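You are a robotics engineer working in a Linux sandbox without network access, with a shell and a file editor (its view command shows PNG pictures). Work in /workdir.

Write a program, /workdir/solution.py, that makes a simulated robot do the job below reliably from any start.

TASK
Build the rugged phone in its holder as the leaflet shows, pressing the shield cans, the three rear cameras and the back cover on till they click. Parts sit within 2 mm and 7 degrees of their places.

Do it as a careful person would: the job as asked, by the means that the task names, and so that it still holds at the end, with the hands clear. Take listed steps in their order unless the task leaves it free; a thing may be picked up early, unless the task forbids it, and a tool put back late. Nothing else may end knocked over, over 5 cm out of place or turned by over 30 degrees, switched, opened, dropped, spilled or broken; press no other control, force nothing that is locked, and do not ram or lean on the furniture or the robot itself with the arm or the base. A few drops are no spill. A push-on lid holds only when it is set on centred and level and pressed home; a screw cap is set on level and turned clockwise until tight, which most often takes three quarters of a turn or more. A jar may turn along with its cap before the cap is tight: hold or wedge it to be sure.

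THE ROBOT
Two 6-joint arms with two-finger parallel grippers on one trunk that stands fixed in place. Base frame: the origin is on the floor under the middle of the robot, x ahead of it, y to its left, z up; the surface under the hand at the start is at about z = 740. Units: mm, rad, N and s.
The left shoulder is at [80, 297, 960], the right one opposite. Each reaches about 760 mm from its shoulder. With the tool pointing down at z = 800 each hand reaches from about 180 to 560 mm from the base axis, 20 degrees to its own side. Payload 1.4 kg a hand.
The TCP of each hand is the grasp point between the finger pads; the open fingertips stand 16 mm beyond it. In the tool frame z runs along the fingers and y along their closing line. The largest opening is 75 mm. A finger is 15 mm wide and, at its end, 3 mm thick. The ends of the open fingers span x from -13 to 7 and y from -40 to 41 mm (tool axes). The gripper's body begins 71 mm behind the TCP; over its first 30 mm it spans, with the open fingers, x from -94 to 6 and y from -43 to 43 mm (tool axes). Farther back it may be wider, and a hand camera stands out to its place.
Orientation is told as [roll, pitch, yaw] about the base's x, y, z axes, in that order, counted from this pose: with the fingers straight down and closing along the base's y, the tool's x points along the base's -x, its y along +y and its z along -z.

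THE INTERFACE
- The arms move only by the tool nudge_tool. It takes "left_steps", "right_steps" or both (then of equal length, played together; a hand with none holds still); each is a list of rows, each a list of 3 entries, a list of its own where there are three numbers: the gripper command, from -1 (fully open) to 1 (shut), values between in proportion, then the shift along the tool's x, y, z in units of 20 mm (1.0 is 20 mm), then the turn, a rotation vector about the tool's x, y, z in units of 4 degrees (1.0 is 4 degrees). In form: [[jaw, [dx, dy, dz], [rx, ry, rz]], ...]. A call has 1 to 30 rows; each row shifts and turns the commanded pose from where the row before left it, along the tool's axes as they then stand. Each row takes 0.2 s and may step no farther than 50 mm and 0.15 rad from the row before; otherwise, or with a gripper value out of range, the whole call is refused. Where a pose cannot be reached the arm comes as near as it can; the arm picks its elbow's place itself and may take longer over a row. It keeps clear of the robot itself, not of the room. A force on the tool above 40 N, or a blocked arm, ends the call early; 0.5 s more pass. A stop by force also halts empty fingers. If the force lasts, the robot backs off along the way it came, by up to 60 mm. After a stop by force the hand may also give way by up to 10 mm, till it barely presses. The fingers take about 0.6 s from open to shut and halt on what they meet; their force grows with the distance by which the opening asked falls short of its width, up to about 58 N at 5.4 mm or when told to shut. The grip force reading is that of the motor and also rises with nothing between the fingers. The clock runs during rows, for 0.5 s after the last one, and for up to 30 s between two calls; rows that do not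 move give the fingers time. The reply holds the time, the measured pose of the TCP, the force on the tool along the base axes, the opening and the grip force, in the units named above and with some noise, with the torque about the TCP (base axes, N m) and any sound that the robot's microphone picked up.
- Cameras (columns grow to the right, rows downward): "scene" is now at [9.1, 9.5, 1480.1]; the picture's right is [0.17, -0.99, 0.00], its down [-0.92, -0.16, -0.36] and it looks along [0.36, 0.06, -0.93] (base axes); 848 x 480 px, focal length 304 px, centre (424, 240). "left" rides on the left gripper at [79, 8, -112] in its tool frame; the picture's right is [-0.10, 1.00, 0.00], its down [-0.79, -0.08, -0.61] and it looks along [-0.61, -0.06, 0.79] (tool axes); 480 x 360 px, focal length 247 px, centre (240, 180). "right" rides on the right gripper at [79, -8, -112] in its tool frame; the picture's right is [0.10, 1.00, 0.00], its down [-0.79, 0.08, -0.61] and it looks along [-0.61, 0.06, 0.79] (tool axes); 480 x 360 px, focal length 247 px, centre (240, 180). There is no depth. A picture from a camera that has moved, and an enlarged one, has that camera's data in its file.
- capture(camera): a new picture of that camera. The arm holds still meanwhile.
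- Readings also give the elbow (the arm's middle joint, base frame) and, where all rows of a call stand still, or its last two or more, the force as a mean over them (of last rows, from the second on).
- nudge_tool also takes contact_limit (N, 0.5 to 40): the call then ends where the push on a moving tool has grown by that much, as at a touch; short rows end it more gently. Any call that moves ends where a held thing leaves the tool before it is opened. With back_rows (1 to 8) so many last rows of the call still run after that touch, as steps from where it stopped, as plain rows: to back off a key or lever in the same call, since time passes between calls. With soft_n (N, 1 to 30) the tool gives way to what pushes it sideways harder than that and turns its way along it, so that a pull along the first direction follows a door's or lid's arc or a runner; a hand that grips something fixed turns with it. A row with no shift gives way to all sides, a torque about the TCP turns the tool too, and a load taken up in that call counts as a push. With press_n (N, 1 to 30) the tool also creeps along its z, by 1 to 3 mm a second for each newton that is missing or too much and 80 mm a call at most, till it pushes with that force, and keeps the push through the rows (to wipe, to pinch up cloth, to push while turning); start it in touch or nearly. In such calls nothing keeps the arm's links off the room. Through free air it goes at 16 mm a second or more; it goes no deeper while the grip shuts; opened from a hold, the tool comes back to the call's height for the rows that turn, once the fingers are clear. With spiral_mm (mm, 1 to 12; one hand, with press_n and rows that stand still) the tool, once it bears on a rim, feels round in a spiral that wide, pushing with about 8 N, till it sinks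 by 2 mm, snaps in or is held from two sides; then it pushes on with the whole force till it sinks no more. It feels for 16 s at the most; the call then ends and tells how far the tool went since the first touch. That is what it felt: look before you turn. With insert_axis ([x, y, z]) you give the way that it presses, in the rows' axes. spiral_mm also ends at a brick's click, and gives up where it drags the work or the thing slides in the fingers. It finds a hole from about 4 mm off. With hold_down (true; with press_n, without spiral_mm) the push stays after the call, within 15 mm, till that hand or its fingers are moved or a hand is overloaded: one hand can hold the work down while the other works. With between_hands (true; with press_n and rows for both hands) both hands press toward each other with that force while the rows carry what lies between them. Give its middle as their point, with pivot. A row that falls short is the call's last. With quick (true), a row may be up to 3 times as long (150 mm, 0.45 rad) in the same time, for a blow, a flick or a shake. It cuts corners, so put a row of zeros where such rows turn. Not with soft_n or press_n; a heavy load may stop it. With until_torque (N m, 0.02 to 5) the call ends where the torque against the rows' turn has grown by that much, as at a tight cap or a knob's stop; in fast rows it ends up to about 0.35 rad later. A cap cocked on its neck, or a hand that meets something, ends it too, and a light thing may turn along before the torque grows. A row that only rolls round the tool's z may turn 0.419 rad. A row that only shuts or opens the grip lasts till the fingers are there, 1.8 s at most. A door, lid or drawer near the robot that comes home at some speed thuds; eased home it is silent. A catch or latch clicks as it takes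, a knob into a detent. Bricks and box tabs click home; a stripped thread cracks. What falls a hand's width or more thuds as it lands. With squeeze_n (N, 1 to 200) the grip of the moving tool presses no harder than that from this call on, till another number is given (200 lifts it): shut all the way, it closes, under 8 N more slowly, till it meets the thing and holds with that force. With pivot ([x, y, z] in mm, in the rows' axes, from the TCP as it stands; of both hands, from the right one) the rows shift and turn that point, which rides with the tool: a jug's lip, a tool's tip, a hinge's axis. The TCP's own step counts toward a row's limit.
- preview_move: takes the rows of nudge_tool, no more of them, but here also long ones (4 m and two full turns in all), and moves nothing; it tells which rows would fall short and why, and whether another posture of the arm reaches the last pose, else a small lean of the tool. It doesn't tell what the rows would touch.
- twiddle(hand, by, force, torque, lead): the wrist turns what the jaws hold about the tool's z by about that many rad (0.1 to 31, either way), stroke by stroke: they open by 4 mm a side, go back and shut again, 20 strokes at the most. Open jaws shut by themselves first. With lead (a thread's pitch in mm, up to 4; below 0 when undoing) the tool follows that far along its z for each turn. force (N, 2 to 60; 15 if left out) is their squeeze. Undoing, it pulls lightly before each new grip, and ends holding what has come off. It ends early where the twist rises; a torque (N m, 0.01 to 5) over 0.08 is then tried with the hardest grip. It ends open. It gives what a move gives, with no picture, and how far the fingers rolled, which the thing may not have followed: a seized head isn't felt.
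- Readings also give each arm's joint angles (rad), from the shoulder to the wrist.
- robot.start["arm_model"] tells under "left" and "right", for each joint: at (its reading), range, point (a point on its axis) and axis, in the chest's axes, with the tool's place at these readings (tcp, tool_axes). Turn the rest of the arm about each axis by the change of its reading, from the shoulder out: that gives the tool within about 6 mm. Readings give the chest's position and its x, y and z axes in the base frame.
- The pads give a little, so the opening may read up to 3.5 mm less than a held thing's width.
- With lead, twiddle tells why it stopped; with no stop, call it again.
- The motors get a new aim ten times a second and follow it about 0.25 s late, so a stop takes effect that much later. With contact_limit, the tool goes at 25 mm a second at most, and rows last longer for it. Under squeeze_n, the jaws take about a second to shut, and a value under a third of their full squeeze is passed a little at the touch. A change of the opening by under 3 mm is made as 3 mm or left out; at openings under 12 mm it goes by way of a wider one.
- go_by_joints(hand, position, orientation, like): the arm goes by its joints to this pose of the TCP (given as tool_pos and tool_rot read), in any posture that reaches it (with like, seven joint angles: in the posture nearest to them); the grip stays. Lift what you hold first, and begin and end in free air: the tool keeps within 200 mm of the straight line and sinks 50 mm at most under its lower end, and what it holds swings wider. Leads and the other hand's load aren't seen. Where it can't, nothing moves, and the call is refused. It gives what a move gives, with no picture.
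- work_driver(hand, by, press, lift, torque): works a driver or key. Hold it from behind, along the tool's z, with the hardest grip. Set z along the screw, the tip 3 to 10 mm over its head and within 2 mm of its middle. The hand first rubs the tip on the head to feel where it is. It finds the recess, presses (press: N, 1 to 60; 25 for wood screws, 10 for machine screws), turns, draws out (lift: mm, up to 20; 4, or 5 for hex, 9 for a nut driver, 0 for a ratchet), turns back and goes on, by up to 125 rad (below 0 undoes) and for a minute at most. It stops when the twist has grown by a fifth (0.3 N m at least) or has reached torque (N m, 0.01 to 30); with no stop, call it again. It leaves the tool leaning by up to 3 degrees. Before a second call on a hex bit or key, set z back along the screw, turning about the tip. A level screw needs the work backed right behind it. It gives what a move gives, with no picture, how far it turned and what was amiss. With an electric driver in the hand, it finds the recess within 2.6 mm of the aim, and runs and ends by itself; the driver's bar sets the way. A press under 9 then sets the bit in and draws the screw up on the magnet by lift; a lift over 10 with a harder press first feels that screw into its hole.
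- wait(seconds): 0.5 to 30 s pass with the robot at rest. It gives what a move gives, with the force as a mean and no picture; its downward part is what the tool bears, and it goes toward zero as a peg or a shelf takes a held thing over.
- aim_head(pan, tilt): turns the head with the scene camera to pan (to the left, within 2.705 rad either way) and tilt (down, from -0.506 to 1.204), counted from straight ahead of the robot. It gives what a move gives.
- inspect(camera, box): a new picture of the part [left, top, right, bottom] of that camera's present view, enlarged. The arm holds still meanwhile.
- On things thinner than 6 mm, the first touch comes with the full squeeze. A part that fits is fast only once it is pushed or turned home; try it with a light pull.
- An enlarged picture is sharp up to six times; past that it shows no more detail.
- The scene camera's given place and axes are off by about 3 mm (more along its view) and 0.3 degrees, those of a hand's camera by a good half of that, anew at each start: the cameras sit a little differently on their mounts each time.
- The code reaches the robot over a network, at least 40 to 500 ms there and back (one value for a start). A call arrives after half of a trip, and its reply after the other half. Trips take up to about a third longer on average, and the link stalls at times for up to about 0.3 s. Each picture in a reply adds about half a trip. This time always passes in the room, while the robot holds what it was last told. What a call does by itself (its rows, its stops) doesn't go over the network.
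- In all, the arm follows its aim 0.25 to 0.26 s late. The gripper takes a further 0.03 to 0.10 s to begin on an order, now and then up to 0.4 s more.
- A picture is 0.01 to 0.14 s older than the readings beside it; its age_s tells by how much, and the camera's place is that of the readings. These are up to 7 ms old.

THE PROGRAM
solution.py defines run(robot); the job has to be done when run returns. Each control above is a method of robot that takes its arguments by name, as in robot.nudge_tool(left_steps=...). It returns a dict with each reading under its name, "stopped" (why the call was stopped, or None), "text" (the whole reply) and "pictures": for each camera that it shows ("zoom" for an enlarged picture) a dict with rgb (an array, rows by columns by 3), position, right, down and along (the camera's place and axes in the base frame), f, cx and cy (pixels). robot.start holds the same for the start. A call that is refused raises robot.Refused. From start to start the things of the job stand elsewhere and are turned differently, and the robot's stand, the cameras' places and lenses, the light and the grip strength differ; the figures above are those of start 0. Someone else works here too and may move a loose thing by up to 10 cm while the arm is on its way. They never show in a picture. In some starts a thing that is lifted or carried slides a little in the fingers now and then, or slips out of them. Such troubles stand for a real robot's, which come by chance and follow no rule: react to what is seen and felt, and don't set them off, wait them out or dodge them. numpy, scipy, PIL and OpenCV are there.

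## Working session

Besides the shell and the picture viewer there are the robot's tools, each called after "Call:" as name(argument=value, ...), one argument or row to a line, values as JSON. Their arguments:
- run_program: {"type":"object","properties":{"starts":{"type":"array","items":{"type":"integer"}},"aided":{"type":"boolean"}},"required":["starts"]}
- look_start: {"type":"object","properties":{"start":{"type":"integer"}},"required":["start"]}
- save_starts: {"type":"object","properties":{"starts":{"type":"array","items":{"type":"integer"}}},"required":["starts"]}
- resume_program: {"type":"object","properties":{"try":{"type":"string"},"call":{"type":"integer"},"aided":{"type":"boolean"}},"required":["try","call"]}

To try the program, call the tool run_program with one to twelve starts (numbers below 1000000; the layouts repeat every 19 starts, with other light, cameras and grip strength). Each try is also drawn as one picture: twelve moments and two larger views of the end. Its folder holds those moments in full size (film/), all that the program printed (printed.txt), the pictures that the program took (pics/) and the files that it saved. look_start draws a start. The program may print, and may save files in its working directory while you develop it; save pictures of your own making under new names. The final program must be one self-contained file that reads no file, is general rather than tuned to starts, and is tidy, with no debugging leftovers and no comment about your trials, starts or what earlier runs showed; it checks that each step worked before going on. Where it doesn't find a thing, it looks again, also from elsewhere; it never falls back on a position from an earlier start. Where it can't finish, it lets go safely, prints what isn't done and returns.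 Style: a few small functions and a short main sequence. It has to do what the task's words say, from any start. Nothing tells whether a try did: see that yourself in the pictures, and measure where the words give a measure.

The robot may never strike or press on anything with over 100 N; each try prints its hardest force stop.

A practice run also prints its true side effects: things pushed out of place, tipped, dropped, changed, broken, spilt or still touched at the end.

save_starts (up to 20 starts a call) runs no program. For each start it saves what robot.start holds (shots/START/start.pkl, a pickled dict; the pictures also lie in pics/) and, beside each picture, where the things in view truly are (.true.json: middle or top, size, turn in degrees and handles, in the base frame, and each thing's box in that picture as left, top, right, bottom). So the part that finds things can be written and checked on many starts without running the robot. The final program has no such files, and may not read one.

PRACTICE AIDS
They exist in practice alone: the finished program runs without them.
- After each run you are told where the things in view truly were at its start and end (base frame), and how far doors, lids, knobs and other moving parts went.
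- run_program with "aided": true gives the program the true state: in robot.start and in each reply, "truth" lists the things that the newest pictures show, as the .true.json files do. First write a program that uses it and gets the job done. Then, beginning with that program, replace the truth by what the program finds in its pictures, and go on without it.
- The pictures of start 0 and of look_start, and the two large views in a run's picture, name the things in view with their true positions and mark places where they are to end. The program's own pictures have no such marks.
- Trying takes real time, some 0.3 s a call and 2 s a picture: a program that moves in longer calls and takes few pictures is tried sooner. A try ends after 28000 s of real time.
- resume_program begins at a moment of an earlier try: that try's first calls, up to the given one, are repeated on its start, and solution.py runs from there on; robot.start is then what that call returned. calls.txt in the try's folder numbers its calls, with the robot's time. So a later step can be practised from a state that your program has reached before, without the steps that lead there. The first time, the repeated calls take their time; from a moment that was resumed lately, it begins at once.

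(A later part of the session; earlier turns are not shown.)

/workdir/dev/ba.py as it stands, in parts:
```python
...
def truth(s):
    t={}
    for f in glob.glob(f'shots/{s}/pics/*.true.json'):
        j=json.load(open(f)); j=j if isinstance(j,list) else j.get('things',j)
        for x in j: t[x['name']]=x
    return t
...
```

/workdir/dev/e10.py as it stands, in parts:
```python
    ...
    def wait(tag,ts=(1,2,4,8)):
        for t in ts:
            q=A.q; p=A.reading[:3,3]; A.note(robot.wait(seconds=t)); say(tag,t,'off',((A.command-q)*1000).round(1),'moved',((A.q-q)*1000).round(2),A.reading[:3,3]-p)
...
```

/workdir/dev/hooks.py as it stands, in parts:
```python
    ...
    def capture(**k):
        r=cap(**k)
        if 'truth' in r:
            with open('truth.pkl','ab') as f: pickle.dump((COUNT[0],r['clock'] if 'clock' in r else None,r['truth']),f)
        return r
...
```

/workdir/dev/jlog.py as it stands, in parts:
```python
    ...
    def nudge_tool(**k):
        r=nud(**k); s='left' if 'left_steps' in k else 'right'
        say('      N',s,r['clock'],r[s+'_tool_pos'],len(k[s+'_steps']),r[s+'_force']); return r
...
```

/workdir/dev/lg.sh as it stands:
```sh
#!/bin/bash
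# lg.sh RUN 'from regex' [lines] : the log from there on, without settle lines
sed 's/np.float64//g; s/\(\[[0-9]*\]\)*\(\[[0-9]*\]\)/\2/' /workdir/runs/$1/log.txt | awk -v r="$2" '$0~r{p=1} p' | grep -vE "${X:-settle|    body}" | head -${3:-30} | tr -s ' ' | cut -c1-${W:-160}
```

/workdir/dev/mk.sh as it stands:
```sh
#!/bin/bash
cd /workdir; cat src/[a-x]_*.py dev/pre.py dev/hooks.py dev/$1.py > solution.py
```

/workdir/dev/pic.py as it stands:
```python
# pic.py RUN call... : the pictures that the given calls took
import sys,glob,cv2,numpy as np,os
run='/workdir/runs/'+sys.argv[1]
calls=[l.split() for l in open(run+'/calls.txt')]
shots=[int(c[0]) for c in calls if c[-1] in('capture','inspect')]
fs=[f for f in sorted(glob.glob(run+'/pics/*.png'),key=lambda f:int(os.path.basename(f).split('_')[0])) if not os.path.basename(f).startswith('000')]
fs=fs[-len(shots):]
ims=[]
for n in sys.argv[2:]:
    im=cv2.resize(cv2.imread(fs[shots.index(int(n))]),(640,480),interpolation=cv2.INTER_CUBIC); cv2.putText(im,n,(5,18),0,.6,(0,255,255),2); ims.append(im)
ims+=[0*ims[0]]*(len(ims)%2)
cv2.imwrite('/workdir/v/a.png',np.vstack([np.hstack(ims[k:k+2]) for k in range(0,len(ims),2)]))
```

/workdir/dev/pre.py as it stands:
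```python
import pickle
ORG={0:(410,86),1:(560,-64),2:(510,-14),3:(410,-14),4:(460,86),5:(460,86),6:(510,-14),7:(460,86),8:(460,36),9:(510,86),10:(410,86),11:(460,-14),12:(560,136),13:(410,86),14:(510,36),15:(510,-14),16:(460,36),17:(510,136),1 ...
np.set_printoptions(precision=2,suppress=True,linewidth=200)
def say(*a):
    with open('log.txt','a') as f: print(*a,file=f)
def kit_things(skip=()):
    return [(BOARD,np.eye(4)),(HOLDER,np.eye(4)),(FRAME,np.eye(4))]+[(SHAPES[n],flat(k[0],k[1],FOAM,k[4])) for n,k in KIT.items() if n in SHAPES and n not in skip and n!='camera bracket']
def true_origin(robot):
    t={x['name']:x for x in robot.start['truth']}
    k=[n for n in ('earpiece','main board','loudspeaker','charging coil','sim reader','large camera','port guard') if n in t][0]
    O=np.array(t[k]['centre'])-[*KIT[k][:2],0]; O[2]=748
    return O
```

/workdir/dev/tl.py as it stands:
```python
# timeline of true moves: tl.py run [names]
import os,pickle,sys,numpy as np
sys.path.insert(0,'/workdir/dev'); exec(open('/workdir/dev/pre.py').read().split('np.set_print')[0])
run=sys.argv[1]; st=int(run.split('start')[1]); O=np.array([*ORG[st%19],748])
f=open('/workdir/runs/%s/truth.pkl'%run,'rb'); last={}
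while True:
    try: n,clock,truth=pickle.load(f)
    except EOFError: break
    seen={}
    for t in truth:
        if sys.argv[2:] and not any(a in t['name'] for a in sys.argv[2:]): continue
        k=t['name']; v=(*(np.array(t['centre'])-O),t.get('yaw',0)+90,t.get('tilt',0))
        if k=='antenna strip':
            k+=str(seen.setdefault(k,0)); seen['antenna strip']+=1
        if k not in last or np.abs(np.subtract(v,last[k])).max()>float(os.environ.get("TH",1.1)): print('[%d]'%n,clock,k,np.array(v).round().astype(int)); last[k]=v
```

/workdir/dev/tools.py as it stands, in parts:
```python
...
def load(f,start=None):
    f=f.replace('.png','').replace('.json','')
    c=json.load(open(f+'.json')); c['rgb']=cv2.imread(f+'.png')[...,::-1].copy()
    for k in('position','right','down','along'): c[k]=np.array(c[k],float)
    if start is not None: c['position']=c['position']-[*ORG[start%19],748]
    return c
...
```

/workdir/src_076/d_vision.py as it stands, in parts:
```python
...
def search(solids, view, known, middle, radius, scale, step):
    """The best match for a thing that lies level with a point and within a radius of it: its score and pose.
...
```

```bash
cd /workdir; python3 dev/fin.py 076 | sed "s/'[a-z ]* unseen',\? \?//g" | cut -c1-250; dev/lg.sh 076_start178 'first look right' 40; python3 dev/tl.py 076_start178 'camera bracket'; echo; dev/lg.sh 076_start180 '^far antenna strip (left|right)' 50
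```

```text
076_start172 ['medium camera@0/237 [-98. 221. -12.] yaw 0 tilt 0', 'rugged back cover@65/237 [-184.    7.  -15.] yaw 4 tilt 0']
076_start173 []
076_start174 []
076_start175 ['rugged back cover@114/158 [-142.    0.  -15.] yaw 0 tilt 0']
076_start176 []
076_start177 ['loudspeaker@430/430 [1.  1.5 1. ] yaw 0 tilt 11', 'vibration motor@430/430 [6.  2.5 2. ] yaw -21 tilt 0', 'sim reader@430/430 [18.8  9.5  0. ] yaw 0 tilt 25', ]
076_start178 ['earpiece@69/69 [ 43. 151.  -8.] yaw 90 tilt 0', 'selfie camera@69/69 [ 17. 201.  -8.] yaw 0 tilt 0', 'headphone socket@69/69 [ 69. 248.  -8.] yaw 0 tilt 0', 'loudspeaker@69/69 [  64.  -198.5   -8. ] yaw 0 tilt 0', 'vibration motor@69/6
076_start179 ['small camera@97/267 [-119.5  268.   -12. ] yaw 0 tilt 0', 'rugged back cover@42/267 [-143.   17.  -15.] yaw -178 tilt 0']
076_start180 ['antenna strip+@219/219 [1.4 0.  0. ] yaw 0 tilt 55', 'antenna strip- unseen', 'flat battery@219/219 [  13. -160.   -7.] yaw 0 tilt 0', 'charging coil@219/219 [-122. -160.  -15.] yaw 0 tilt 0', ]
076_start181 []
076_start182 ['medium camera@73/207 [-98. 221. -12.] yaw 0 tilt 0', 'rugged back cover@86/207 [-124.   32.  -15.] yaw -178 tilt 0']
076_start183 []
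first look right [0.9] [ -0.01 0. 0. 0.06 0.01 -0.05 -0. -0. -0. 452.78 81.03 746.78 -0.68]
[2] search back cover [-124.4 0. 0. ] 1.333 [-169.78 27.69 0. ] -174
[11] examined back cover [0.98 0.21 0.61 0.11] [-169.85 28.67 -0.25] -174.6 lean 0.9 evidence 0.74 
[12] level [-169.85 28.64 -0.03] -174.6
[13] search camera bracket [-132. 160. 0.] 0.276 [-277.38 182.31 0. ] 90
[34] examined camera bracket [0.14 0.06 0.13 0.04] [-279.19 178.51 -9.99] 90.2 lean 3.2 evidence 0.42 
 not found: [-132. 160. 0.]
[35] search camera bracket [-150 90 0] 0.147 [-277.69 120.77 0. ] 90
 not found: [-150 90 0]
[36] search camera bracket [-150 260 0] 1.215 [-177.69 342.31 0. ] -150
[45] examined camera bracket [0.03 0.01 0.03 0.01] [-179.52 349.34 10.02] 31.0 lean 11.8 evidence -0.76 
 not found: [-150 260 0]
[46] search camera bracket [ 0 90 0] 0.146 [125.38 196.15 0. ] 6
 not found: [ 0 90 0]
[47] search camera bracket [ 0 260 0] 0.13 [129.23 366.15 0. ] 6
 not found: [ 0 260 0]
[48] search camera bracket [-150 -90 0] 0.226 [ 1.54 -140.77 0. ] -54
[57] examined camera bracket [0.11 0.06 0.1 0.06] [ -7.05 -124.85 23.42] -74.7 lean 5.1 evidence -0.65 
 not found: [-150 -90 0]
[58] search camera bracket [ 0 -90 0] 0.242 [ 120.77 -190. 0. ] 174
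[67] examined camera bracket [0.14 0.07 0.12 0.11] [ 138.87 -177.87 -4.16] 0.4 lean 4.0 evidence -0.58 
 not found: [ 0 -90 0]
[68] search camera bracket [-150 -260 0] 0.383 [-277.69 -276.15 0. ] 90
 not found: [-150 -260 0]
[69] search camera bracket [ 0 -260 0] 0.271 [ 113.85 -356.92 0. ] 174
[90] examined camera bracket [0.09 0.05 0.1 0. ] [ 97.57 -369.23 -7.2 ] 0.3 lean 5.0 evidence 0.57 
 not found: [ 0 -260 0]
GAVE UP the camera bracket is not to be found
[0] None camera bracket [-178  342    3  208    0]
[36] None camera bracket [-157  245    3  205    0]

far antenna strip right 0 5 cost 0.2 [22 12] ('via', array([ -60., -140., 0.]), (0.0)) clock 985.8
[125] see [0.98] 0.89 [-0.14 0.03 -0. ] [-0. -0.1 0.2] ev 0.44
[126] see [0.98] 0.89 [0.32 0.05 0. ] [-0. -0.1 0. ] ev 0.42
 gripped 19.0 of 20 in hand [ 0.43 -1.1 0.54] [-0.15 -0.11 -0. ]
[127] in hand 0.8 [ 0.13 -0.01 -0. ] [ 0.1 -1.8 -0.2] 
[128] in hand 0.68 [-0.02 -0.01 -0. ] [ 0.1 -0.3 -0.1] 
 down 0 rim 0.0 1.7 [0.87] [ 0.13 -1.05 -0.12] [ 0.3 0.2 -0.1] F [-1.2 -1.5 1.7] width 19.0
 released [0. 0. 0.] [ 0.1 -0.1 -0. ] -0.1
[129] see [0.86] 1.0 [ 0.13 -0.28 0.01] [ 0.1 -1.9 -0.3] ev 0.36
 left [ 0.26 -1.34 0.01] [ 0.1 -1.9 -0.4]
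AGAIN far antenna strip [ -92.34 -155.34 -15.39] [ 0.1 -1.9 -0.4]
far antenna strip left 0 20 cost 1.98 [22 5] clock 727.6
 creep [ 0.33 0.36 0.23 -0.16 0.37 -0.83]
[130] see [0.79] 0.81 [0.01 0.19 0. ] [-0. -0.1 0.1] ev 0.25
[131] see [0.78] 0.82 [-0.11 -0.04 0. ] [-0. -0. -0.1] ev 0.18
 gripped 19.0 of 20 in hand [-1.46 0.31 -0.51] [ 0.28 -0.05 -0.05]
[132] in hand 0.81 [ 1. -0.04 0.03] [ 0. -2.3 0. ] SLID
[133] in hand 0.82 [-0.08 -0.03 -0. ] [-0. 0.8 0. ] 
 down 0 rim 1.5 1.7 [0.69] [ 0.22 -0.4 1.46] [-0.2 -0.1 -0.1] F [ 1. -0.3 0.5] width 19.0
 released [0. 0. 0.] [-0.18 0.09 -0.29] -0.1
[134] see [0.68] 0.31 [0.67 0.41 0.01] [-0. 0.2 0.2] ev 0.12
 left [ 0.22 -0.4 0. ] [ 0. 0. -0.1]
FAILED far antenna strip the far antenna strip lies amiss [('left', 24.9), ('right', 31.9)] False
 creep [ 0.02 0.3 0.02 -0.04 -0.23 -0.49]
 creep [ 0.08 -0.18 -0.38 -0.11 0.73 -0.33]
[144] examined far antenna strip [0.3 0.1 0.3 0.1] [32.93 14.34 16.02] 0.1 lean 22.7 evidence 0.21 
 not found: None
[145] search far antenna strip [32.82 13.6 0. ] 0.331 [41.28 12.06 0. ] -180
[155] examined far antenna strip [0.27 0.08 0.27 0.08] [31.36 17.14 18.04] 0.7 lean 2.8 evidence 0.18 
 not found: [32.82 13.6 0. ]
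[156] search far antenna strip [ 0 90 0] 0.317 [40.77 9.23 0. ] -180
[166] examined far antenna strip [0.16 0.07 0.16 0.07] [32.02 14.01 14.55] -3.6 lean 21.5 evidence 0.25 
 not found: [ 0 90 0]
[167] search far antenna strip [ 0 -90 0] 0.393 [41.54 23.08 0. ] -180
[177] examined far antenna strip [0.29 0.06 0.29 0.06] [31.38 16.98 17.97] 0.3 lean 1.5 evidence 0.18 
 not found: [ 0 -90 0]
[178] search far antenna strip [-150 90 0] 0.277 [-266.15 68.46 0. ] -180
[187] examined far antenna strip [0.15 0.03 0.15 0.03] [-265.08 64.34 -1.82] 0.5 lean 14.7 evidence 0.13 
 not found: [-150 90 0]
 creep [-0.44 0.04 0.09 0.18 -0.51 0.75]
[188] search far antenna strip [-150 -90 0] 0.258 [-266.15 -16.92 0. ] -180
[197] examined far antenna strip [0.04 0.06 0.04 0.06] [-271.76 -19.03 5.71] 16.4 lean 4.5 evidence 0.13 
 not found: [-150 -90 0]
[198] search far antenna strip [ 0 260 0] 0.14 [ 87.69 135.38 0. ] -180
 not found: [ 0 260 0]
[199] search far antenna strip [ 0 -260 0] 0.598 [ -53.85 -315.38 0. ] -180
 creep [-0.31 0.03 0.06 -0.02 -0.49 0.52]
[208] examined far antenna strip [0.6 0.09 0.6 0.09] [ -62.09 -318.88 17.01] -4.2 lean 9.3 evidence -0.58 
 not found: [ 0 -260 0]
[209] search far antenna strip [-150 260 0] 0.173 [-266.92 313.08 0. ] -174
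```

```bash
cd /workdir && python3 dev/tl.py 076_start177 'sim reader' 'vibration motor' loudspeaker 'port guard' 'flat battery' 'charging coil' 'antenna strip'| tail -32
```

```text
[111] None port guard [  2 -75  39   0   1]
[112] None port guard [  1 -75  22   0   0]
[113] None loudspeaker [-20 -54  20  -1  11]
[113] None vibration motor [ 11 -54  21 -21   0]
[113] None sim reader [ 27 -47  21  -2   0]
[113] None port guard [  1 -73  22   0   0]
[117] None antenna strip0 [34 11 32  0  1]
[118] None antenna strip0 [33 14 19  0  0]
[122] None antenna strip1 [-30 -37  28   0   1]
[123] None antenna strip1 [-33 -34  20   0   0]
[134] None flat battery [  0 -12  32   0   2]
[135] None sim reader [ 28 -47  21  -2   5]
[135] None flat battery [ 2 -7 24  0  5]
[138] None sim reader [ 30 -47  21  -2   0]
[139] None sim reader [ 31 -47  21  -2   5]
[139] None antenna strip0 [34 14 19  0  7]
[139] None flat battery [ 4 -8 25  0  5]
[140] None antenna strip0 [33 14 19  0  0]
[140] None flat battery [ 2 -8 24  0  5]
[141] None sim reader [ 33 -48  21  -1   1]
[142] None sim reader [ 34 -47  22  -1   9]
[144] None sim reader [ 35 -48  24   1  21]
[145] None sim reader [ 38 -48  21   4   0]
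[145] None flat battery [ 1 -8 22  0  3]
[146] None sim reader [ 43 -47  19   0  32]
[146] None flat battery [ 1 -7 21  0  1]
[147] None flat battery [ 0 -8 19  0  0]
[151] None sim reader [ 43 -47  19   0  29]
[155] None sim reader [ 44 -47  18   0  27]
[159] None charging coil [  3 -12  30  -4   0]
[160] None charging coil [ 1 -9 26  0  0]
[175] None sim reader [ 45 -47  18   0  25]
```

```bash
cd /workdir && X=zzzz dev/lg.sh 076_start177 '^port guard (left|right)' 22; X=zzzz dev/lg.sh 076_start177 '^port guard (left|right)' 1 | grep -o 'clock.*'; python3 - <<'E'
import pickle
f=open('/workdir/runs/076_start177/truth.pkl','rb')
while True:
    try: c,cl,t=pickle.load(f)
    except EOFError: break
    if 110<=c<=114:
        print(c,[(x['name'][:12],x['centre']) for x in t if x['name'] in('port guard','sim reader','rugged phone frame','phone job board','charge port board')])
E
```

```text
port guard right 0 15 cost 0.51 [22 12] clock 878.6
 creep [-0.29 0.01 -0.15 -0.25 -0.82 0.71]
[109] see [0.88] 0.94 [-0.46 -0.04 -0.01] [-0. -0.1 -0.1] ev 0.42
 settle 0 [-0.56 1.8 11.73]
 settle 1 [-0.93 -0.3 1.71]
 settle 2 [-0.41 -0.88 0.26]
[111] see [0.92] 0.99 [ 0.03 0.06 -0.01] [ 0. -0.1 0. ] ev 0.36
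 settle 0 [-0.76 -0.8 0.41]
 gripped 13.0 of 14 in hand [ 0.2 1.01 -0.38] [0.02 0.13 0.17]
[112] in hand 0.93 [0.42 0.03 0.38] [ 0. -0.3 -0.1] 
 settle 0 [ 1.69 -0.62 6.74]
 settle 1 [ 0. -0.19 -0.08]
[113] in hand 0.94 [0.46 0.02 0.32] [-0. -0.2 -0.1] 
 down 0 rim 6.6 1.7 [0.83] [ 0.07 -0.55 0.03] [ 0.2 0.1 -0.1] F [-2.5 -1. 1.3] width 13.0
 released [0. 0. 0.] [0.39 1.21 0.34] -0.1
[114] see [0.74] 0.89 [0.29 1.19 0.9 ] [0.4 0.2 0.5] ev 0.75
 left [0.37 0.64 0.9 ] [0.4 0.2 0.4]
DONE port guard 886
far antenna strip right 0 25 cost 4.11 [22 5] clock 917.3
[115] see [0.99] 0.87 [ 0.23 0.05 -0. ] [-0. -0. 0.5] ev 0.36
 settle 0 [ 1.35 2.19 14.76]
 settle 1 [-0.26 -1.06 -0.59]
clock 878.6
111 [('sim reader', [536.0, -71.0, 766.0]), ('charge port ', [509.0, -89.0, 768.0]), ('port guard', [512.0, -89.0, 787.0])]
112 [('sim reader', [536.0, -71.0, 766.0]), ('charge port ', [510.0, -89.0, 768.0]), ('port guard', [511.0, -89.0, 770.0])]
113 [('sim reader', [537.0, -61.0, 769.0]), ('charge port ', [510.0, -88.0, 768.0]), ('port guard', [511.0, -87.0, 770.0])]
114 [('sim reader', [537.0, -61.0, 769.0]), ('charge port ', [510.0, -88.0, 768.0]), ('port guard', [511.0, -87.0, 770.0])]
```

```bash
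cd /workdir && awk '$2>=895 && $2<=920' runs/076_start177/calls.txt; ls runs/076_start177 | grep -v loc; C=$(awk '$2>=900 && $2<=918 && $4=="inspect"{print $1}' runs/076_start177/calls.txt | tail -3); python3 dev/pic.py 076_start177 $C
```

```text
519 895.2 s nudge_tool
520 895.3 s capture
521 895.5 s inspect
522 897.6 s nudge_tool
523 899.6 s nudge_tool
524 900.3 s go_by_joints
525 905.3 s nudge_tool
526 905.4 s capture
527 905.7 s inspect
528 909.1 s nudge_tool
529 913.3 s nudge_tool
530 913.4 s capture
531 913.7 s inspect
532 915.3 s nudge_tool
533 917.3 s nudge_tool
534 917.4 s capture
535 917.7 s inspect
calls.txt
film
film.png
log.txt
pics
printed.txt
solution.py
truth.pkl
```

View /workdir/v/a.png

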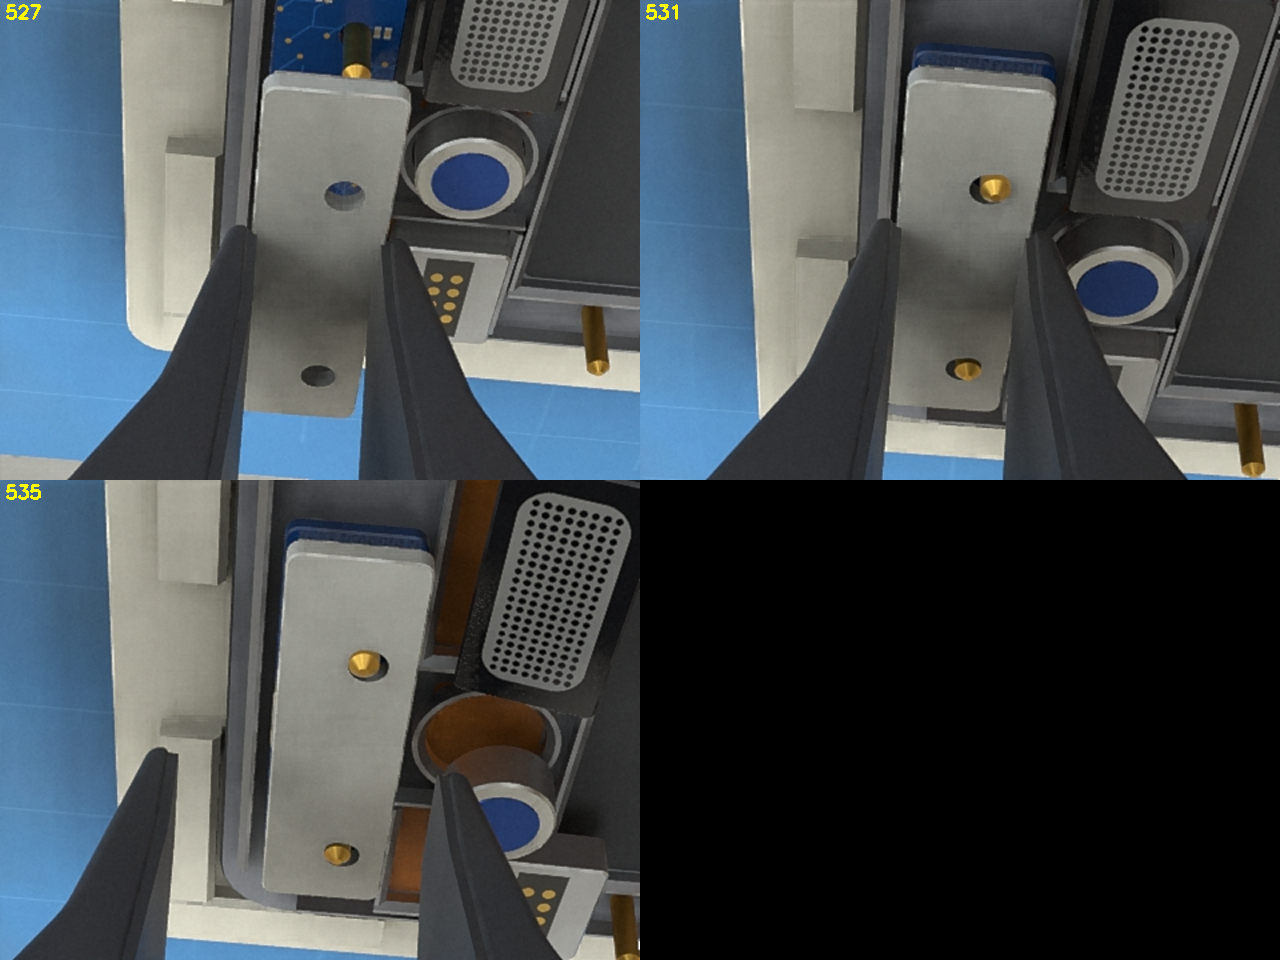

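```bash
cd /workdir && cat > dev/st11.py <<'E'
import re,sys,glob,numpy as np,collections
D=collections.defaultdict(list)
for p in sys.argv[1:]:
  for r in sorted(glob.glob('/workdir/runs/%s_*'%p)):
    name=None;last=None
    for l in open(r+'/log.txt'):
        l=re.sub(r'^(\[\d+\])+','',l)
        m=re.match(r'([a-z ]+) (left|right) (\d+) (-?\d+) cost',l)
        if m: name=m[1];via='via' in l;last=None
        m=re.match(r' +down (\d+) rim \S+ \S+ \[.*?\] \[(.*?)\]',l)
        if m and not via: last=[int(m[1]),*map(float,m[2].split())]
        if 'released' in l and last: D[name].append(last+[0,r[-3:]])
        if l.startswith('FAILED') and 'amiss' in l and last and D[name]: D[name][-1][4]=1
for n,v in D.items():
    z=np.array([x[3] for x in v])
    print('%-20s n %3d z pct'%(n,len(v)),np.percentile(z,[5,25,50,75,90,97]).round(1),'>1:',(z>1).sum(),'amiss',[(x[5],x[3]) for x in v if x[4]])
E
python3 dev/st11.py 068 070 071 074 076
cat > dev/e28.py <<'E'
def run(robot):
    def tell(tag):
        r=robot.capture(camera='right')
        print(tag,[(x['name'][:9],x['centre']) for x in r['truth'] if x['name'] in('port guard','sim reader','vibration motor','loudspeaker')])
    tell('before')
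    for gap in GAPLIST:
        r=robot.nudge_tool(right_steps=[[1-(14+gap)/37.5,[0,0,0],[0,0,0]]]*2)
        print(gap,r['right_width'],r['right_tool_pos'],r['right_force'],r['right_gripper_force']); tell(gap)
GAPLIST=[12]
E
dev/mk.sh e28
```

```text
main board           n  60 z pct [0.4 0.7 0.9 1.3 1.5 1.6] >1: 26 amiss []
headphone socket     n  60 z pct [-0.4  0.1  0.3  0.5  0.7  1. ] >1: 3 amiss []
earpiece             n  60 z pct [-0.3 -0.1  0.1  0.3  1.   1.2] >1: 6 amiss []
selfie camera        n  61 z pct [-0.4 -0.2  0.1  0.4  1.   1.2] >1: 6 amiss [('123', -0.59), ('131', -0.45), ('143', 0.11)]
long shield can      n  59 z pct [1.1 1.3 1.4 1.7 1.8 1.9] >1: 58 amiss []
short shield can     n  59 z pct [1.  1.2 1.3 1.4 1.6 1.7] >1: 57 amiss []
large camera         n  59 z pct [-0.2  0.5  1.   1.4  1.5  1.7] >1: 29 amiss [('115', 1.67)]
medium camera        n  60 z pct [0.3 0.7 1.  1.3 1.5 1.9] >1: 28 amiss [('179', 1.28)]
small camera         n  60 z pct [-0.3  0.3  0.6  1.   1.2  1.4] >1: 13 amiss [('164', 1.09)]
camera bracket       n  57 z pct [0.2 0.4 0.5 0.8 1.  1.6] >1: 4 amiss [('167', 0.36), ('172', 0.78)]
loudspeaker          n  58 z pct [-0.3 -0.   0.1  0.3  1.   1.2] >1: 6 amiss [('139', 0.49)]
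vibration motor      n  57 z pct [-0.2  0.   0.2  0.4  0.6  0.7] >1: 0 amiss []
sim reader           n  57 z pct [-0.4 -0.   0.2  0.5  0.9  1.2] >1: 6 amiss [('171', 1.27), ('176', 0.31)]
charge port board    n  60 z pct [0.1 0.3 0.4 0.7 0.8 1. ] >1: 2 amiss []
port guard           n  57 z pct [-0.6 -0.1  0.1  0.3  0.5  0.7] >1: 0 amiss [('143', 0.12), ('182', 0.97)]
far antenna strip    n  59 z pct [-0.7 -0.5 -0.2  0.1  0.6  1.4] >1: 4 amiss [('130', 1.98), ('132', 1.38), ('134', -0.73), ('180', 1.46)]
near antenna strip   n  55 z pct [-0.6 -0.2  0.1  0.4  0.7  1.1] >1: 3 amiss [('116', 1.68)]
battery              n  54 z pct [-0.2  0.1  0.4  0.7  1.   1.6] >1: 6 amiss [('115', -0.02)]
charging coil        n  65 z pct [-0.1  0.2  0.4  0.8  2.2  4.1] >1: 11 amiss [('115', 2.03), ('128', 1.97), ('147', 2.29)]
back cover           n  61 z pct [-0.4  0.7  1.1  1.4  1.7  1.9] >1: 34 amiss []
```

Call:
resume_program(
  try="076_start177",
  call=531,
  aided=true,
)

```text
start 177: the program ran to its end; ended at 915 s after 3 calls; force stops 0; side effects: none; picture: runs/077_start177/film.png
truly, at the start (base frame, mm): earpiece middle [553.0, 211.0, 759.0], turned 0.0 degrees; selfie camera middle [553.0, 261.0, 759.0], turned -90.0 degrees; headphone socket middle [553.0, 308.0, 759.0], turned -90.0 degrees; loudspeaker middle [553.0, -269.0, 759.0], turned -90.0 degrees; vibration motor middle [553.0, -329.0, 759.0], turned -90.0 degrees; sim reader middle [488.0, -269.0, 759.0], turned 0.0 degrees; antenna strip middle [498.0, -329.0, 759.0], turned -90.0 degrees; antenna strip middle [453.0, -329.0, 759.0], turned -90.0 degrees; main board middle [513.0, 146.0, 758.0], turned -90.0 degrees; camera bracket middle [295.0, 186.0, 751.0], turned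 -35.0 degrees; charge port board middle [383.0, -269.0, 758.0], turned -90.0 degrees; port guard middle [383.0, -329.0, 759.0], turned -90.0 degrees; flat battery middle [523.0, -182.0, 760.0], turned -90.0 degrees; charging coil middle [388.0, -184.0, 758.0], turned -90.0 degrees; long shield can middle [483.0, 211.0, 758.0], turned -90.0 degrees; short shield can middle [483.0, 261.0, 758.0], turned 0.0 degrees
truly, at the end (base frame, mm): earpiece middle [510.0, 64.0, 768.0], turned -79.0 degrees; selfie camera middle [536.0, 72.0, 769.0], turned -94.0 degrees; headphone socket middle [484.0, 64.0, 768.0], turned -90.0 degrees; loudspeaker middle [490.0, -68.0, 768.0], turned -91.0 degrees; vibration motor middle [521.0, -68.0, 769.0], turned -111.0 degrees; sim reader middle [537.0, -61.0, 769.0], turned -92.0 degrees; antenna strip middle [498.0, -329.0, 759.0], turned -90.0 degrees; antenna strip middle [453.0, -329.0, 759.0], turned -90.0 degrees; main board middle [510.0, 33.0, 768.0], turned -90.0 degrees; camera bracket middle [510.0, 34.0, 771.0], turned -90.0 degrees; charge port board middle [510.0, -88.0, 768.0], turned -90.0 degrees; port guard middle [511.0, -87.0, 770.0], turned -90.0 degrees; flat battery middle [523.0, -183.0, 760.0], turned -90.0 degrees; charging coil middle [388.0, -184.0, 758.0], turned -90.0 degrees; long shield can middle [494.0, 23.0, 770.0], turned -90.0 degrees; short shield can middle [524.0, 23.0, 770.0], turned -87.0 degrees
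before [('loudspeak', [489.0, -71.0, 767.0]), ('vibration', [515.0, -71.0, 767.0]), ('sim reade', [536.0, -71.0, 766.0]), ('port guar', [511.0, -89.0, 770.0])]
12 25.9 [507.5, -84.4, 790.4] [0.0, -0.4, 0.5] 0.0
12 [('loudspeak', [490.0, -68.0, 768.0]), ('vibration', [521.0, -68.0, 769.0]), ('sim reade', [537.0, -61.0, 769.0]), ('port guar', [511.0, -87.0, 770.0])]
```

```bash
cd /workdir && sed -i 's/^GAPLIST=.*/GAPLIST=[2.5,6,9,12]/' dev/e28.py && dev/mk.sh e28
```

```text
(no output)
```

Call:
resume_program(
  try="076_start177",
  call=531,
  aided=true,
)

```text
start 177: the program ran to its end; ended at 918 s after 9 calls; force stops 0; side effects: none; picture: runs/078_start177/film.png
truly, at the start (base frame, mm): earpiece middle [553.0, 211.0, 759.0], turned 0.0 degrees; selfie camera middle [553.0, 261.0, 759.0], turned -90.0 degrees; headphone socket middle [553.0, 308.0, 759.0], turned -90.0 degrees; loudspeaker middle [553.0, -269.0, 759.0], turned -90.0 degrees; vibration motor middle [553.0, -329.0, 759.0], turned -90.0 degrees; sim reader middle [488.0, -269.0, 759.0], turned 0.0 degrees; antenna strip middle [498.0, -329.0, 759.0], turned -90.0 degrees; antenna strip middle [453.0, -329.0, 759.0], turned -90.0 degrees; main board middle [513.0, 146.0, 758.0], turned -90.0 degrees; camera bracket middle [295.0, 186.0, 751.0], turned -35.0 degrees; charge port board middle [383.0, -269.0, 758.0], turned -90.0 degrees; port guard middle [383.0, -329.0, 759.0], turned -90.0 degrees; flat battery middle [523.0, -182.0, 760.0], turned -90.0 degrees; charging coil middle [388.0, -184.0, 758.0], turned -90.0 degrees; long shield can middle [483.0, 211.0, 758.0], turned -90.0 degrees; short shield can middle [483.0, 261.0, 758.0], turned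 0.0 degrees
truly, at the end (base frame, mm): earpiece middle [510.0, 64.0, 768.0], turned -79.0 degrees; selfie camera middle [536.0, 72.0, 769.0], turned -94.0 degrees; headphone socket middle [484.0, 63.0, 768.0], turned -90.0 degrees; loudspeaker middle [490.0, -68.0, 768.0], turned -91.0 degrees; vibration motor middle [521.0, -68.0, 769.0], turned -111.0 degrees; sim reader middle [537.0, -61.0, 769.0], turned -92.0 degrees; antenna strip middle [498.0, -329.0, 759.0], turned -90.0 degrees; antenna strip middle [453.0, -329.0, 759.0], turned -90.0 degrees; main board middle [510.0, 33.0, 768.0], turned -90.0 degrees; camera bracket middle [510.0, 34.0, 771.0], turned -90.0 degrees; charge port board middle [510.0, -88.0, 768.0], turned -90.0 degrees; port guard middle [511.0, -87.0, 770.0], turned -90.0 degrees; flat battery middle [523.0, -183.0, 760.0], turned -90.0 degrees; charging coil middle [388.0, -184.0, 758.0], turned -90.0 degrees; long shield can middle [494.0, 23.0, 770.0], turned -90.0 degrees; short shield can middle [524.0, 23.0, 770.0], turned -87.0 degrees
before [('loudspeak', [489.0, -71.0, 767.0]), ('vibration', [515.0, -71.0, 767.0]), ('sim reade', [536.0, -71.0, 766.0]), ('port guar', [511.0, -89.0, 770.0])]
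2.5 16.3 [507.6, -84.5, 790.2] [0.9, -0.2, 1.0] 0.0
2.5 [('loudspeak', [490.0, -68.0, 768.0]), ('vibration', [521.0, -68.0, 769.0]), ('sim reade', [537.0, -61.0, 769.0]), ('port guar', [511.0, -87.0, 770.0])]
6 20.2 [507.6, -84.5, 790.1] [-1.5, 0.0, 0.3] 0.0
6 [('loudspeak', [490.0, -68.0, 768.0]), ('vibration', [521.0, -68.0, 769.0]), ('sim reade', [537.0, -61.0, 769.0]), ('port guar', [511.0, -87.0, 770.0])]
9 23.3 [507.6, -84.5, 790.1] [-0.7, -1.2, 0.1] 0.0
9 [('loudspeak', [490.0, -68.0, 768.0]), ('vibration', [521.0, -68.0, 769.0]), ('sim reade', [537.0, -61.0, 769.0]), ('port guar', [511.0, -87.0, 770.0])]
12 26.2 [507.6, -84.5, 790.0] [-1.2, 0.0, 1.1] 0.1
12 [('loudspeak', [490.0, -68.0, 768.0]), ('vibration', [521.0, -68.0, 769.0]), ('sim reade', [537.0, -61.0, 769.0]), ('port guar', [511.0, -87.0, 770.0])]
```

```bash
cd /workdir && cat > dev/e28.py <<'E'
def run(robot):
    def tell(tag,r=None):
        t=robot.capture(camera='right')
        print(tag,r and (r['right_width'],r['right_tool_pos'],r['right_force'],r['right_gripper_force']),[x['centre'] for x in t['truth'] if x['name'] in('port guard','sim reader')])
    tell('before')
    tell('wait',robot.wait(seconds=3))
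    tell('still',robot.nudge_tool(right_steps=[[1,[0,0,0],[0,0,0]]]*2))
    for sq in (10,3,1):
        tell(sq,robot.nudge_tool(right_steps=[[1,[0,0,0],[0,0,0]]]*2,squeeze_n=sq))
    tell('open',robot.nudge_tool(right_steps=[[1-26/37.5,[0,0,0],[0,0,0]]]*2))
E
dev/mk.sh e28
```

```text
(no output)
```

Call:
resume_program(
  try="076_start177",
  call=531,
  aided=true,
)

```text
start 177: the program ran to its end; ended at 923 s after 13 calls; force stops 0; side effects: none; picture: runs/079_start177/film.png
truly, at the start (base frame, mm): earpiece middle [553.0, 211.0, 759.0], turned 0.0 degrees; selfie camera middle [553.0, 261.0, 759.0], turned -90.0 degrees; headphone socket middle [553.0, 308.0, 759.0], turned -90.0 degrees; loudspeaker middle [553.0, -269.0, 759.0], turned -90.0 degrees; vibration motor middle [553.0, -329.0, 759.0], turned -90.0 degrees; sim reader middle [488.0, -269.0, 759.0], turned 0.0 degrees; antenna strip middle [498.0, -329.0, 759.0], turned -90.0 degrees; antenna strip middle [453.0, -329.0, 759.0], turned -90.0 degrees; main board middle [513.0, 146.0, 758.0], turned -90.0 degrees; camera bracket middle [295.0, 186.0, 751.0], turned -35.0 degrees; charge port board middle [383.0, -269.0, 758.0], turned -90.0 degrees; port guard middle [383.0, -329.0, 759.0], turned -90.0 degrees; flat battery middle [523.0, -182.0, 760.0], turned -90.0 degrees; charging coil middle [388.0, -184.0, 758.0], turned -90.0 degrees; long shield can middle [483.0, 211.0, 758.0], turned -90.0 degrees; short shield can middle [483.0, 261.0, 758.0], turned 0.0 degrees
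truly, at the end (base frame, mm): earpiece middle [510.0, 64.0, 768.0], turned -79.0 degrees; selfie camera middle [536.0, 72.0, 769.0], turned -94.0 degrees; headphone socket middle [484.0, 63.0, 768.0], turned -90.0 degrees; loudspeaker middle [490.0, -68.0, 768.0], turned -91.0 degrees; vibration motor middle [521.0, -68.0, 769.0], turned -111.0 degrees; sim reader middle [537.0, -61.0, 769.0], turned -92.0 degrees; antenna strip middle [498.0, -329.0, 759.0], turned -90.0 degrees; antenna strip middle [453.0, -329.0, 759.0], turned -90.0 degrees; main board middle [510.0, 33.0, 768.0], turned -90.0 degrees; camera bracket middle [510.0, 34.0, 771.0], turned -90.0 degrees; charge port board middle [510.0, -88.0, 768.0], turned -90.0 degrees; port guard middle [511.0, -88.0, 770.0], turned -90.0 degrees; flat battery middle [523.0, -183.0, 760.0], turned -90.0 degrees; charging coil middle [388.0, -184.0, 758.0], turned -90.0 degrees; long shield can middle [494.0, 23.0, 770.0], turned -90.0 degrees; short shield can middle [524.0, 23.0, 770.0], turned -87.0 degrees
before None [[536.0, -71.0, 766.0], [511.0, -89.0, 770.0]]
wait (13.0, [507.5, -84.3, 790.0], [-0.6, -1.1, 0.9], 26.8) [[537.0, -61.0, 769.0], [511.0, -88.0, 771.0]]
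still (13.0, [507.5, -84.3, 790.0], [-1.2, 0.0, 0.3], 27.0) [[537.0, -61.0, 769.0], [511.0, -88.0, 771.0]]
10 (13.2, [507.5, -84.4, 790.0], [-0.9, -0.8, 0.3], 13.5) [[537.0, -61.0, 769.0], [511.0, -88.0, 771.0]]
3 (13.4, [507.5, -84.5, 789.9], [-1.2, -0.1, 1.0], 7.7) [[537.0, -61.0, 769.0], [511.0, -88.0, 771.0]]
1 (13.7, [507.7, -84.8, 789.9], [-0.8, 0.4, -0.1], 5.8) [[537.0, -61.0, 769.0], [511.0, -88.0, 771.0]]
open (25.7, [507.6, -84.7, 789.9], [-1.3, -0.2, 0.6], 0.0) [[537.0, -61.0, 769.0], [511.0, -88.0, 770.0]]
```

```bash
cd /workdir && python3 - <<'E'
import re,glob,numpy as np,collections
D=collections.defaultdict(list)
for r in sorted(glob.glob('/workdir/runs/076_*')):
    L=open(r+'/log.txt').read().splitlines()
    for i,l in enumerate(L):
        if l.startswith('review'):
            for k in L[i+1:i+4]:
                m=re.search(r'see \[.*?\] (\S+) \[(.*?)\] \[(.*?)\] ev (\S+)',k)
                if m: D[l[7:]].append((float(m[1]),float(m[4]),np.hypot(*list(map(float,m[2].split()))[:2]),np.hypot(*list(map(float,m[3].split()))[:2]),r[-3:])); break
for n,v in D.items():
    g=np.array([x[:4] for x in v if x[4]!='177'])
    print('%-18s'%n,len(v),'share',np.percentile(g[:,0],[0,10,50]).round(2),'ev',np.percentile(g[:,1],[0,10,50]).round(2),'move',g[:,2].max().round(1),'lean',g[:,3].max().round(1),[np.round(x[:4],2).tolist() for x in v if x[4]=='177'])
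E
grep -c "FAILED review" runs/076_*/log.txt | grep -v ":0"; dev/lg.sh 076_start177 '^review' 400 | grep -E "review|examined|FAILED|cost|level" | head -24
```

```text
headphone socket   15 share [0.81 0.82 0.9 ] ev [0.62 0.66 0.71] move 0.7 lean 1.7 [[0.63, 0.66, 1.71, 2.59]]
earpiece           15 share [0.28 0.47 0.52] ev [0.43 0.61 0.73] move 5.3 lean 1.5 [[0.9, 0.72, 1.29, 0.71]]
selfie camera      15 share [0.3  0.31 0.4 ] ev [0.72 0.74 0.76] move 0.8 lean 1.8 [[0.24, -0.21, 0.98, 0.22]]
camera bracket     15 share [0.43 0.44 0.48] ev [0.71 0.73 0.8 ] move 1.0 lean 2.2 [[0.62, 0.72, 0.98, 0.5]]
loudspeaker        15 share [0.38 0.39 0.44] ev [0.49 0.72 0.74] move 5.1 lean 0.7 [[0.67, 0.73, 1.28, 0.5]]
vibration motor    15 share [0.82 0.83 0.88] ev [0.65 0.65 0.69] move 1.2 lean 1.2 [[0.18, -0.31, 0.57, 0.22]]
sim reader         14 share [0.85 0.86 0.87] ev [0.62 0.64 0.64] move 0.6 lean 2.2 []
port guard         14 share [0.69 0.75 0.89] ev [0.79 0.8  0.85] move 0.6 lean 3.2 []
charging coil      14 share [0.67 0.69 0.76] ev [0.47 0.51 0.63] move 0.4 lean 0.9 []
runs/076_start177/log.txt:3
runs/076_start179/log.txt:2
runs/076_start181/log.txt:2
runs/076_start182/log.txt:1
runs/076_start183/log.txt:1
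review headphone socket
FAILED review headphone socket
[173] examined headphone socket [0.81 0.25 0.81 0.25] [-26.14 76.46 16.9 ] -0.3 lean 12.2 evidence 0.68 
headphone socket left 270 30 cost 4.62 [8 8] clock 1365.8
review earpiece
review selfie camera
FAILED review selfie camera
[202] examined selfie camera [0.56 0.58 0.55 0.56] [25.74 85.96 16.74] -0.3 lean 18.4 evidence 0.48 
selfie camera left 270 30 cost 3.96 [22 8] clock 1434.7
review camera bracket
review loudspeaker
review vibration motor
FAILED review vibration motor
[232] examined vibration motor [0.65 0.63 0.65 0.63] [ 11.07 -53.78 17.8 ] -22.4 lean 0.9 evidence 0.35 
FAILED vibration motor no grip suits the vibration motor [('left', 74.9), ('right', 74.9)] False
[254] examined vibration motor [0.8 0.78 0.8 0.8 ] [ 10.83 -54.2 18.17] -22.4 lean 0.6 evidence 0.38 
FAILED vibration motor no grip suits the vibration motor [('left', 74.9), ('right', 74.9)] False
[276] examined vibration motor [0.53 0.49 0.52 0.49] [ 10.75 -54.1 18.21] -22.4 lean 1.3 evidence 0.38 
FAILED vibration motor no grip suits the vibration motor [('left', 74.9), ('right', 74.9)] False
[298] examined vibration motor [0.83 0.79 0.83 0.79] [ 10.84 -54.18 18.05] -19.2 lean 0.7 evidence 0.37 
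FAILED vibration motor no grip suits the vibration motor [('left', 74.9), ('right', 74.9)] False
[320] examined vibration motor [0.81 0.79 0.79 0.78] [ 10.9 -54.1 17.98] -23.7 lean 1.2 evidence 0.39 
FAILED vibration motor no grip suits the vibration motor [('left', 74.9), ('right', 74.9)] False
[342] examined vibration motor [0.7 0.7 0.68 0.69] [ 11.14 -53.82 17.75] -24.9 lean 1.2 evidence 0.37 
```

```bash
cd /workdir && for r in 172 173 179 182 183; do echo == $r; dev/lg.sh 076_start$r 'first look' 2000 | grep -B3 -A3 "^FAILED" | grep -v "^--" | cut -c1-140; done
```

```text
== 172
AGAIN short shield can [-96.08 82.49 -19.43] [-1.8 -0.4 15.8]
short shield can right 0 30 cost 5.66 [ 8 12] clock 559.8
[73] see [0.73] 0.0 [ 0.29 -0.37 0. ] [0. 0. 0.3] ev -0.95
FAILED short shield can the short shield can is not where it was [('left', 28.9), ('right', 18.1)] False
[82] examined short shield can [0. 0. 0. 0.] [-84.06 111.9 11. ] 14.8 lean 9.6 evidence -0.95 
 not found: None
[83] search short shield can [-81.28 119.96 -0. ] 0.827 [-118.2 51.49 -0. ] -162
 released [0. 0. 0.] [0.1 0.1 0.1] 0.1
[145] see [0.8] 0.53 [1.58 0.26 0.22] [ 0.1 -0.3 0.9] ev 0.74
 left [1.84 0.1 0.22] [ 0.1 -0.3 0.8]
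FAILED camera bracket the camera bracket lies amiss [('left', 40.1), ('right', 0.0)] False
[155] examined camera bracket [0.5 0.14 0.42 0.18] [ 0.23 47.48 20.48] 0.6 lean 1.3 evidence 0.75 
DONE camera bracket 1143
loudspeaker right 0 25 cost 2.75 [22 5] clock 1245.1
== 173
DONE port guard 1218
far antenna strip right 0 25 cost 4.21 [22 3] clock 1331.6
[131] see [0.61] 0.01 [0.47 0.02 0. ] [ 0. -0. -0.1] ev -0.61
FAILED far antenna strip the far antenna strip is not where it was [('left', 47.2), ('right', 42.4)] False
[140] examined far antenna strip [0.96 0.07 0.96 0.07] [ -11.4 -315.06 7.48] 0.2 lean 5.4 evidence 0.35 
AGAIN far antenna strip [ -44. -329.06 -7.92] [ 0.3 -5.4 0.2]
far antenna strip right 0 25 cost 4.25 [22 3] clock 1361.1
== 179
 released [0. 0. 0.] [0.21 0.73 0.03] -0.1
[68] see [0.83] 0.88 [ 0.58 -0.16 0.02] [ 0.2 -0.3 6.3] ev 0.44
 left [0.26 0.1 1.22] [ 0.4 -0.2 6.2]
FAILED medium camera the medium camera lies amiss [('left', 18.9), ('right', 75.0)] False
[90] examined medium camera [0.82 0.83 0.81 0.82] [ 0.69 54.4 20.74] 6.5 lean 0.8 evidence 0.36 
AGAIN medium camera [0.1 0.02 1.64] [-0.2 -0.5 6.5]
medium camera left 0 0 cost 1.25 [22 5] clock 657.1
[198] see [0.78] 0.85 [0. 0.02 0.02] [-0.1 -0.1 -0.1] ev 0.64
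review port guard
[199] see [0.75] 0.89 [-0.06 0.25 0.04] [ 3.2 0.3 -0. ] ev 0.85
FAILED review port guard
[209] examined port guard [0.85 0.12 0.71 0.16] [ -0.32 -74.44 19.12] -0.0 lean 2.6 evidence 0.83 
review charging coil
[210] see [0.8] 0.78 [-0.04 0.03 0.13] [-0. 0.2 -0.1] ev 0.65
back cover left 0 10 cost 5.39 [4. 4.] clock 1677.7
[211] see [0.99] 0.05 [ 0.36 0.32 -0. ] [ 0. 0. -0.3] ev -0.23
FAILED back cover the back cover is not where it was [('left', 75.0), ('right', 75.0)] False
[228] examined back cover [0.99 0.15 0.64 0.11] [-125.75 46.27 -0.52] -165.5 lean 0.2 evidence 0.77 
[229] level [-126.04 46.29 -0.02] -165.4
AGAIN back cover [-126.04 50.19 -15.42] [ -0.3 -0.1 -165.4]
[250] see [0.77] 0.87 [-0.01 -0.01 0.01] [-0.1 -0. -0.1] ev 0.64
review port guard
[251] see [0.75] 0.87 [-0.05 0.2 -0.01] [2.4 0.2 0.1] ev 0.85
FAILED review port guard
 creep [-0.36 -0.32 -0.33 -0. -1.01 0.95]
[261] examined port guard [0.83 0.13 0.69 0.15] [ -0.32 -74.38 19.07] -0.1 lean 2.6 evidence 0.83 
review charging coil
== 182
 released [0. 0. 0.] [ 0.1 -0.1 -0. ] 0.4
[124] see [0.78] 0.71 [0.08 0.85 0.28] [8.4 0.9 0.4] ev 0.82
 left [-0.19 0.74 0.28] [8.4 0.9 0.5]
FAILED port guard the port guard lies amiss [('left', 39.8), ('right', 62.4)] False
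[134] examined port guard [0.98 0.11 0.83 0.12] [ -0.47 -73.77 19.55] 0.2 lean 0.4 evidence 0.89 
DONE port guard 1027
far antenna strip right 90 15 cost 1.83 [22 12] clock 1118.2
[160] see [0.81] 0.98 [ 0.36 -0.21 0.04] [ 0.4 0.6 -0.7] ev 0.69
review earpiece
[161] see [0.79] 0.71 [ 3.8 -3.72 0.98] [-1.4 0.6 -0.7] ev 0.43
FAILED review earpiece
[171] examined earpiece [0.75 0.41 0.75 0.41] [-0.9 74.47 17.51] -0.8 lean 2.2 evidence 0.71 
earpiece right 90 25 cost 5.72 [5 5] clock 1331.8
[172] see [0.79] 0.56 [ 1.54 -3.79 -0. ] [-0. -0. 1.7] ev 0.62
== 183
AGAIN port guard [-180.45 -186.79 -18.75] [ 0.2 -0.6 -59.8]
port guard left 0 25 cost 2.45 [22 12] clock 1086.7
[140] see [0.89] 0.0 [-0.04 0.14 -0. ] [-0. -0. -0.2] ev -0.88
FAILED port guard the port guard is not where it was [('left', 35.3), ('right', 26.0)] False
[149] examined port guard [0. 0. 0. 0.] [-188.62 -271.28 -0.74] -60.3 lean 10.1 evidence -0.93 
 not found: None
[150] search port guard [-180.45 -260.89 0. ] 1.564 [-178.91 -317.81 0. ] -60
[238] see [0.75] 0.45 [-0.05 0. 0.02] [-0.1 -0.2 0.1] ev 0.74
review camera bracket
[239] see [0.75] 0.43 [-0.01 0.29 -0. ] [-0.1 0.1 -0. ] ev 0.73
FAILED review camera bracket
[261] examined camera bracket [0.44 0.19 0.32 0.23] [-1.08 47.21 20.51] 0.1 lean 0.8 evidence 0.64 
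review loudspeaker
[262] see [0.83] 0.75 [0.08 0.07 0. ] [0. 0. 0.] ev 0.76
```

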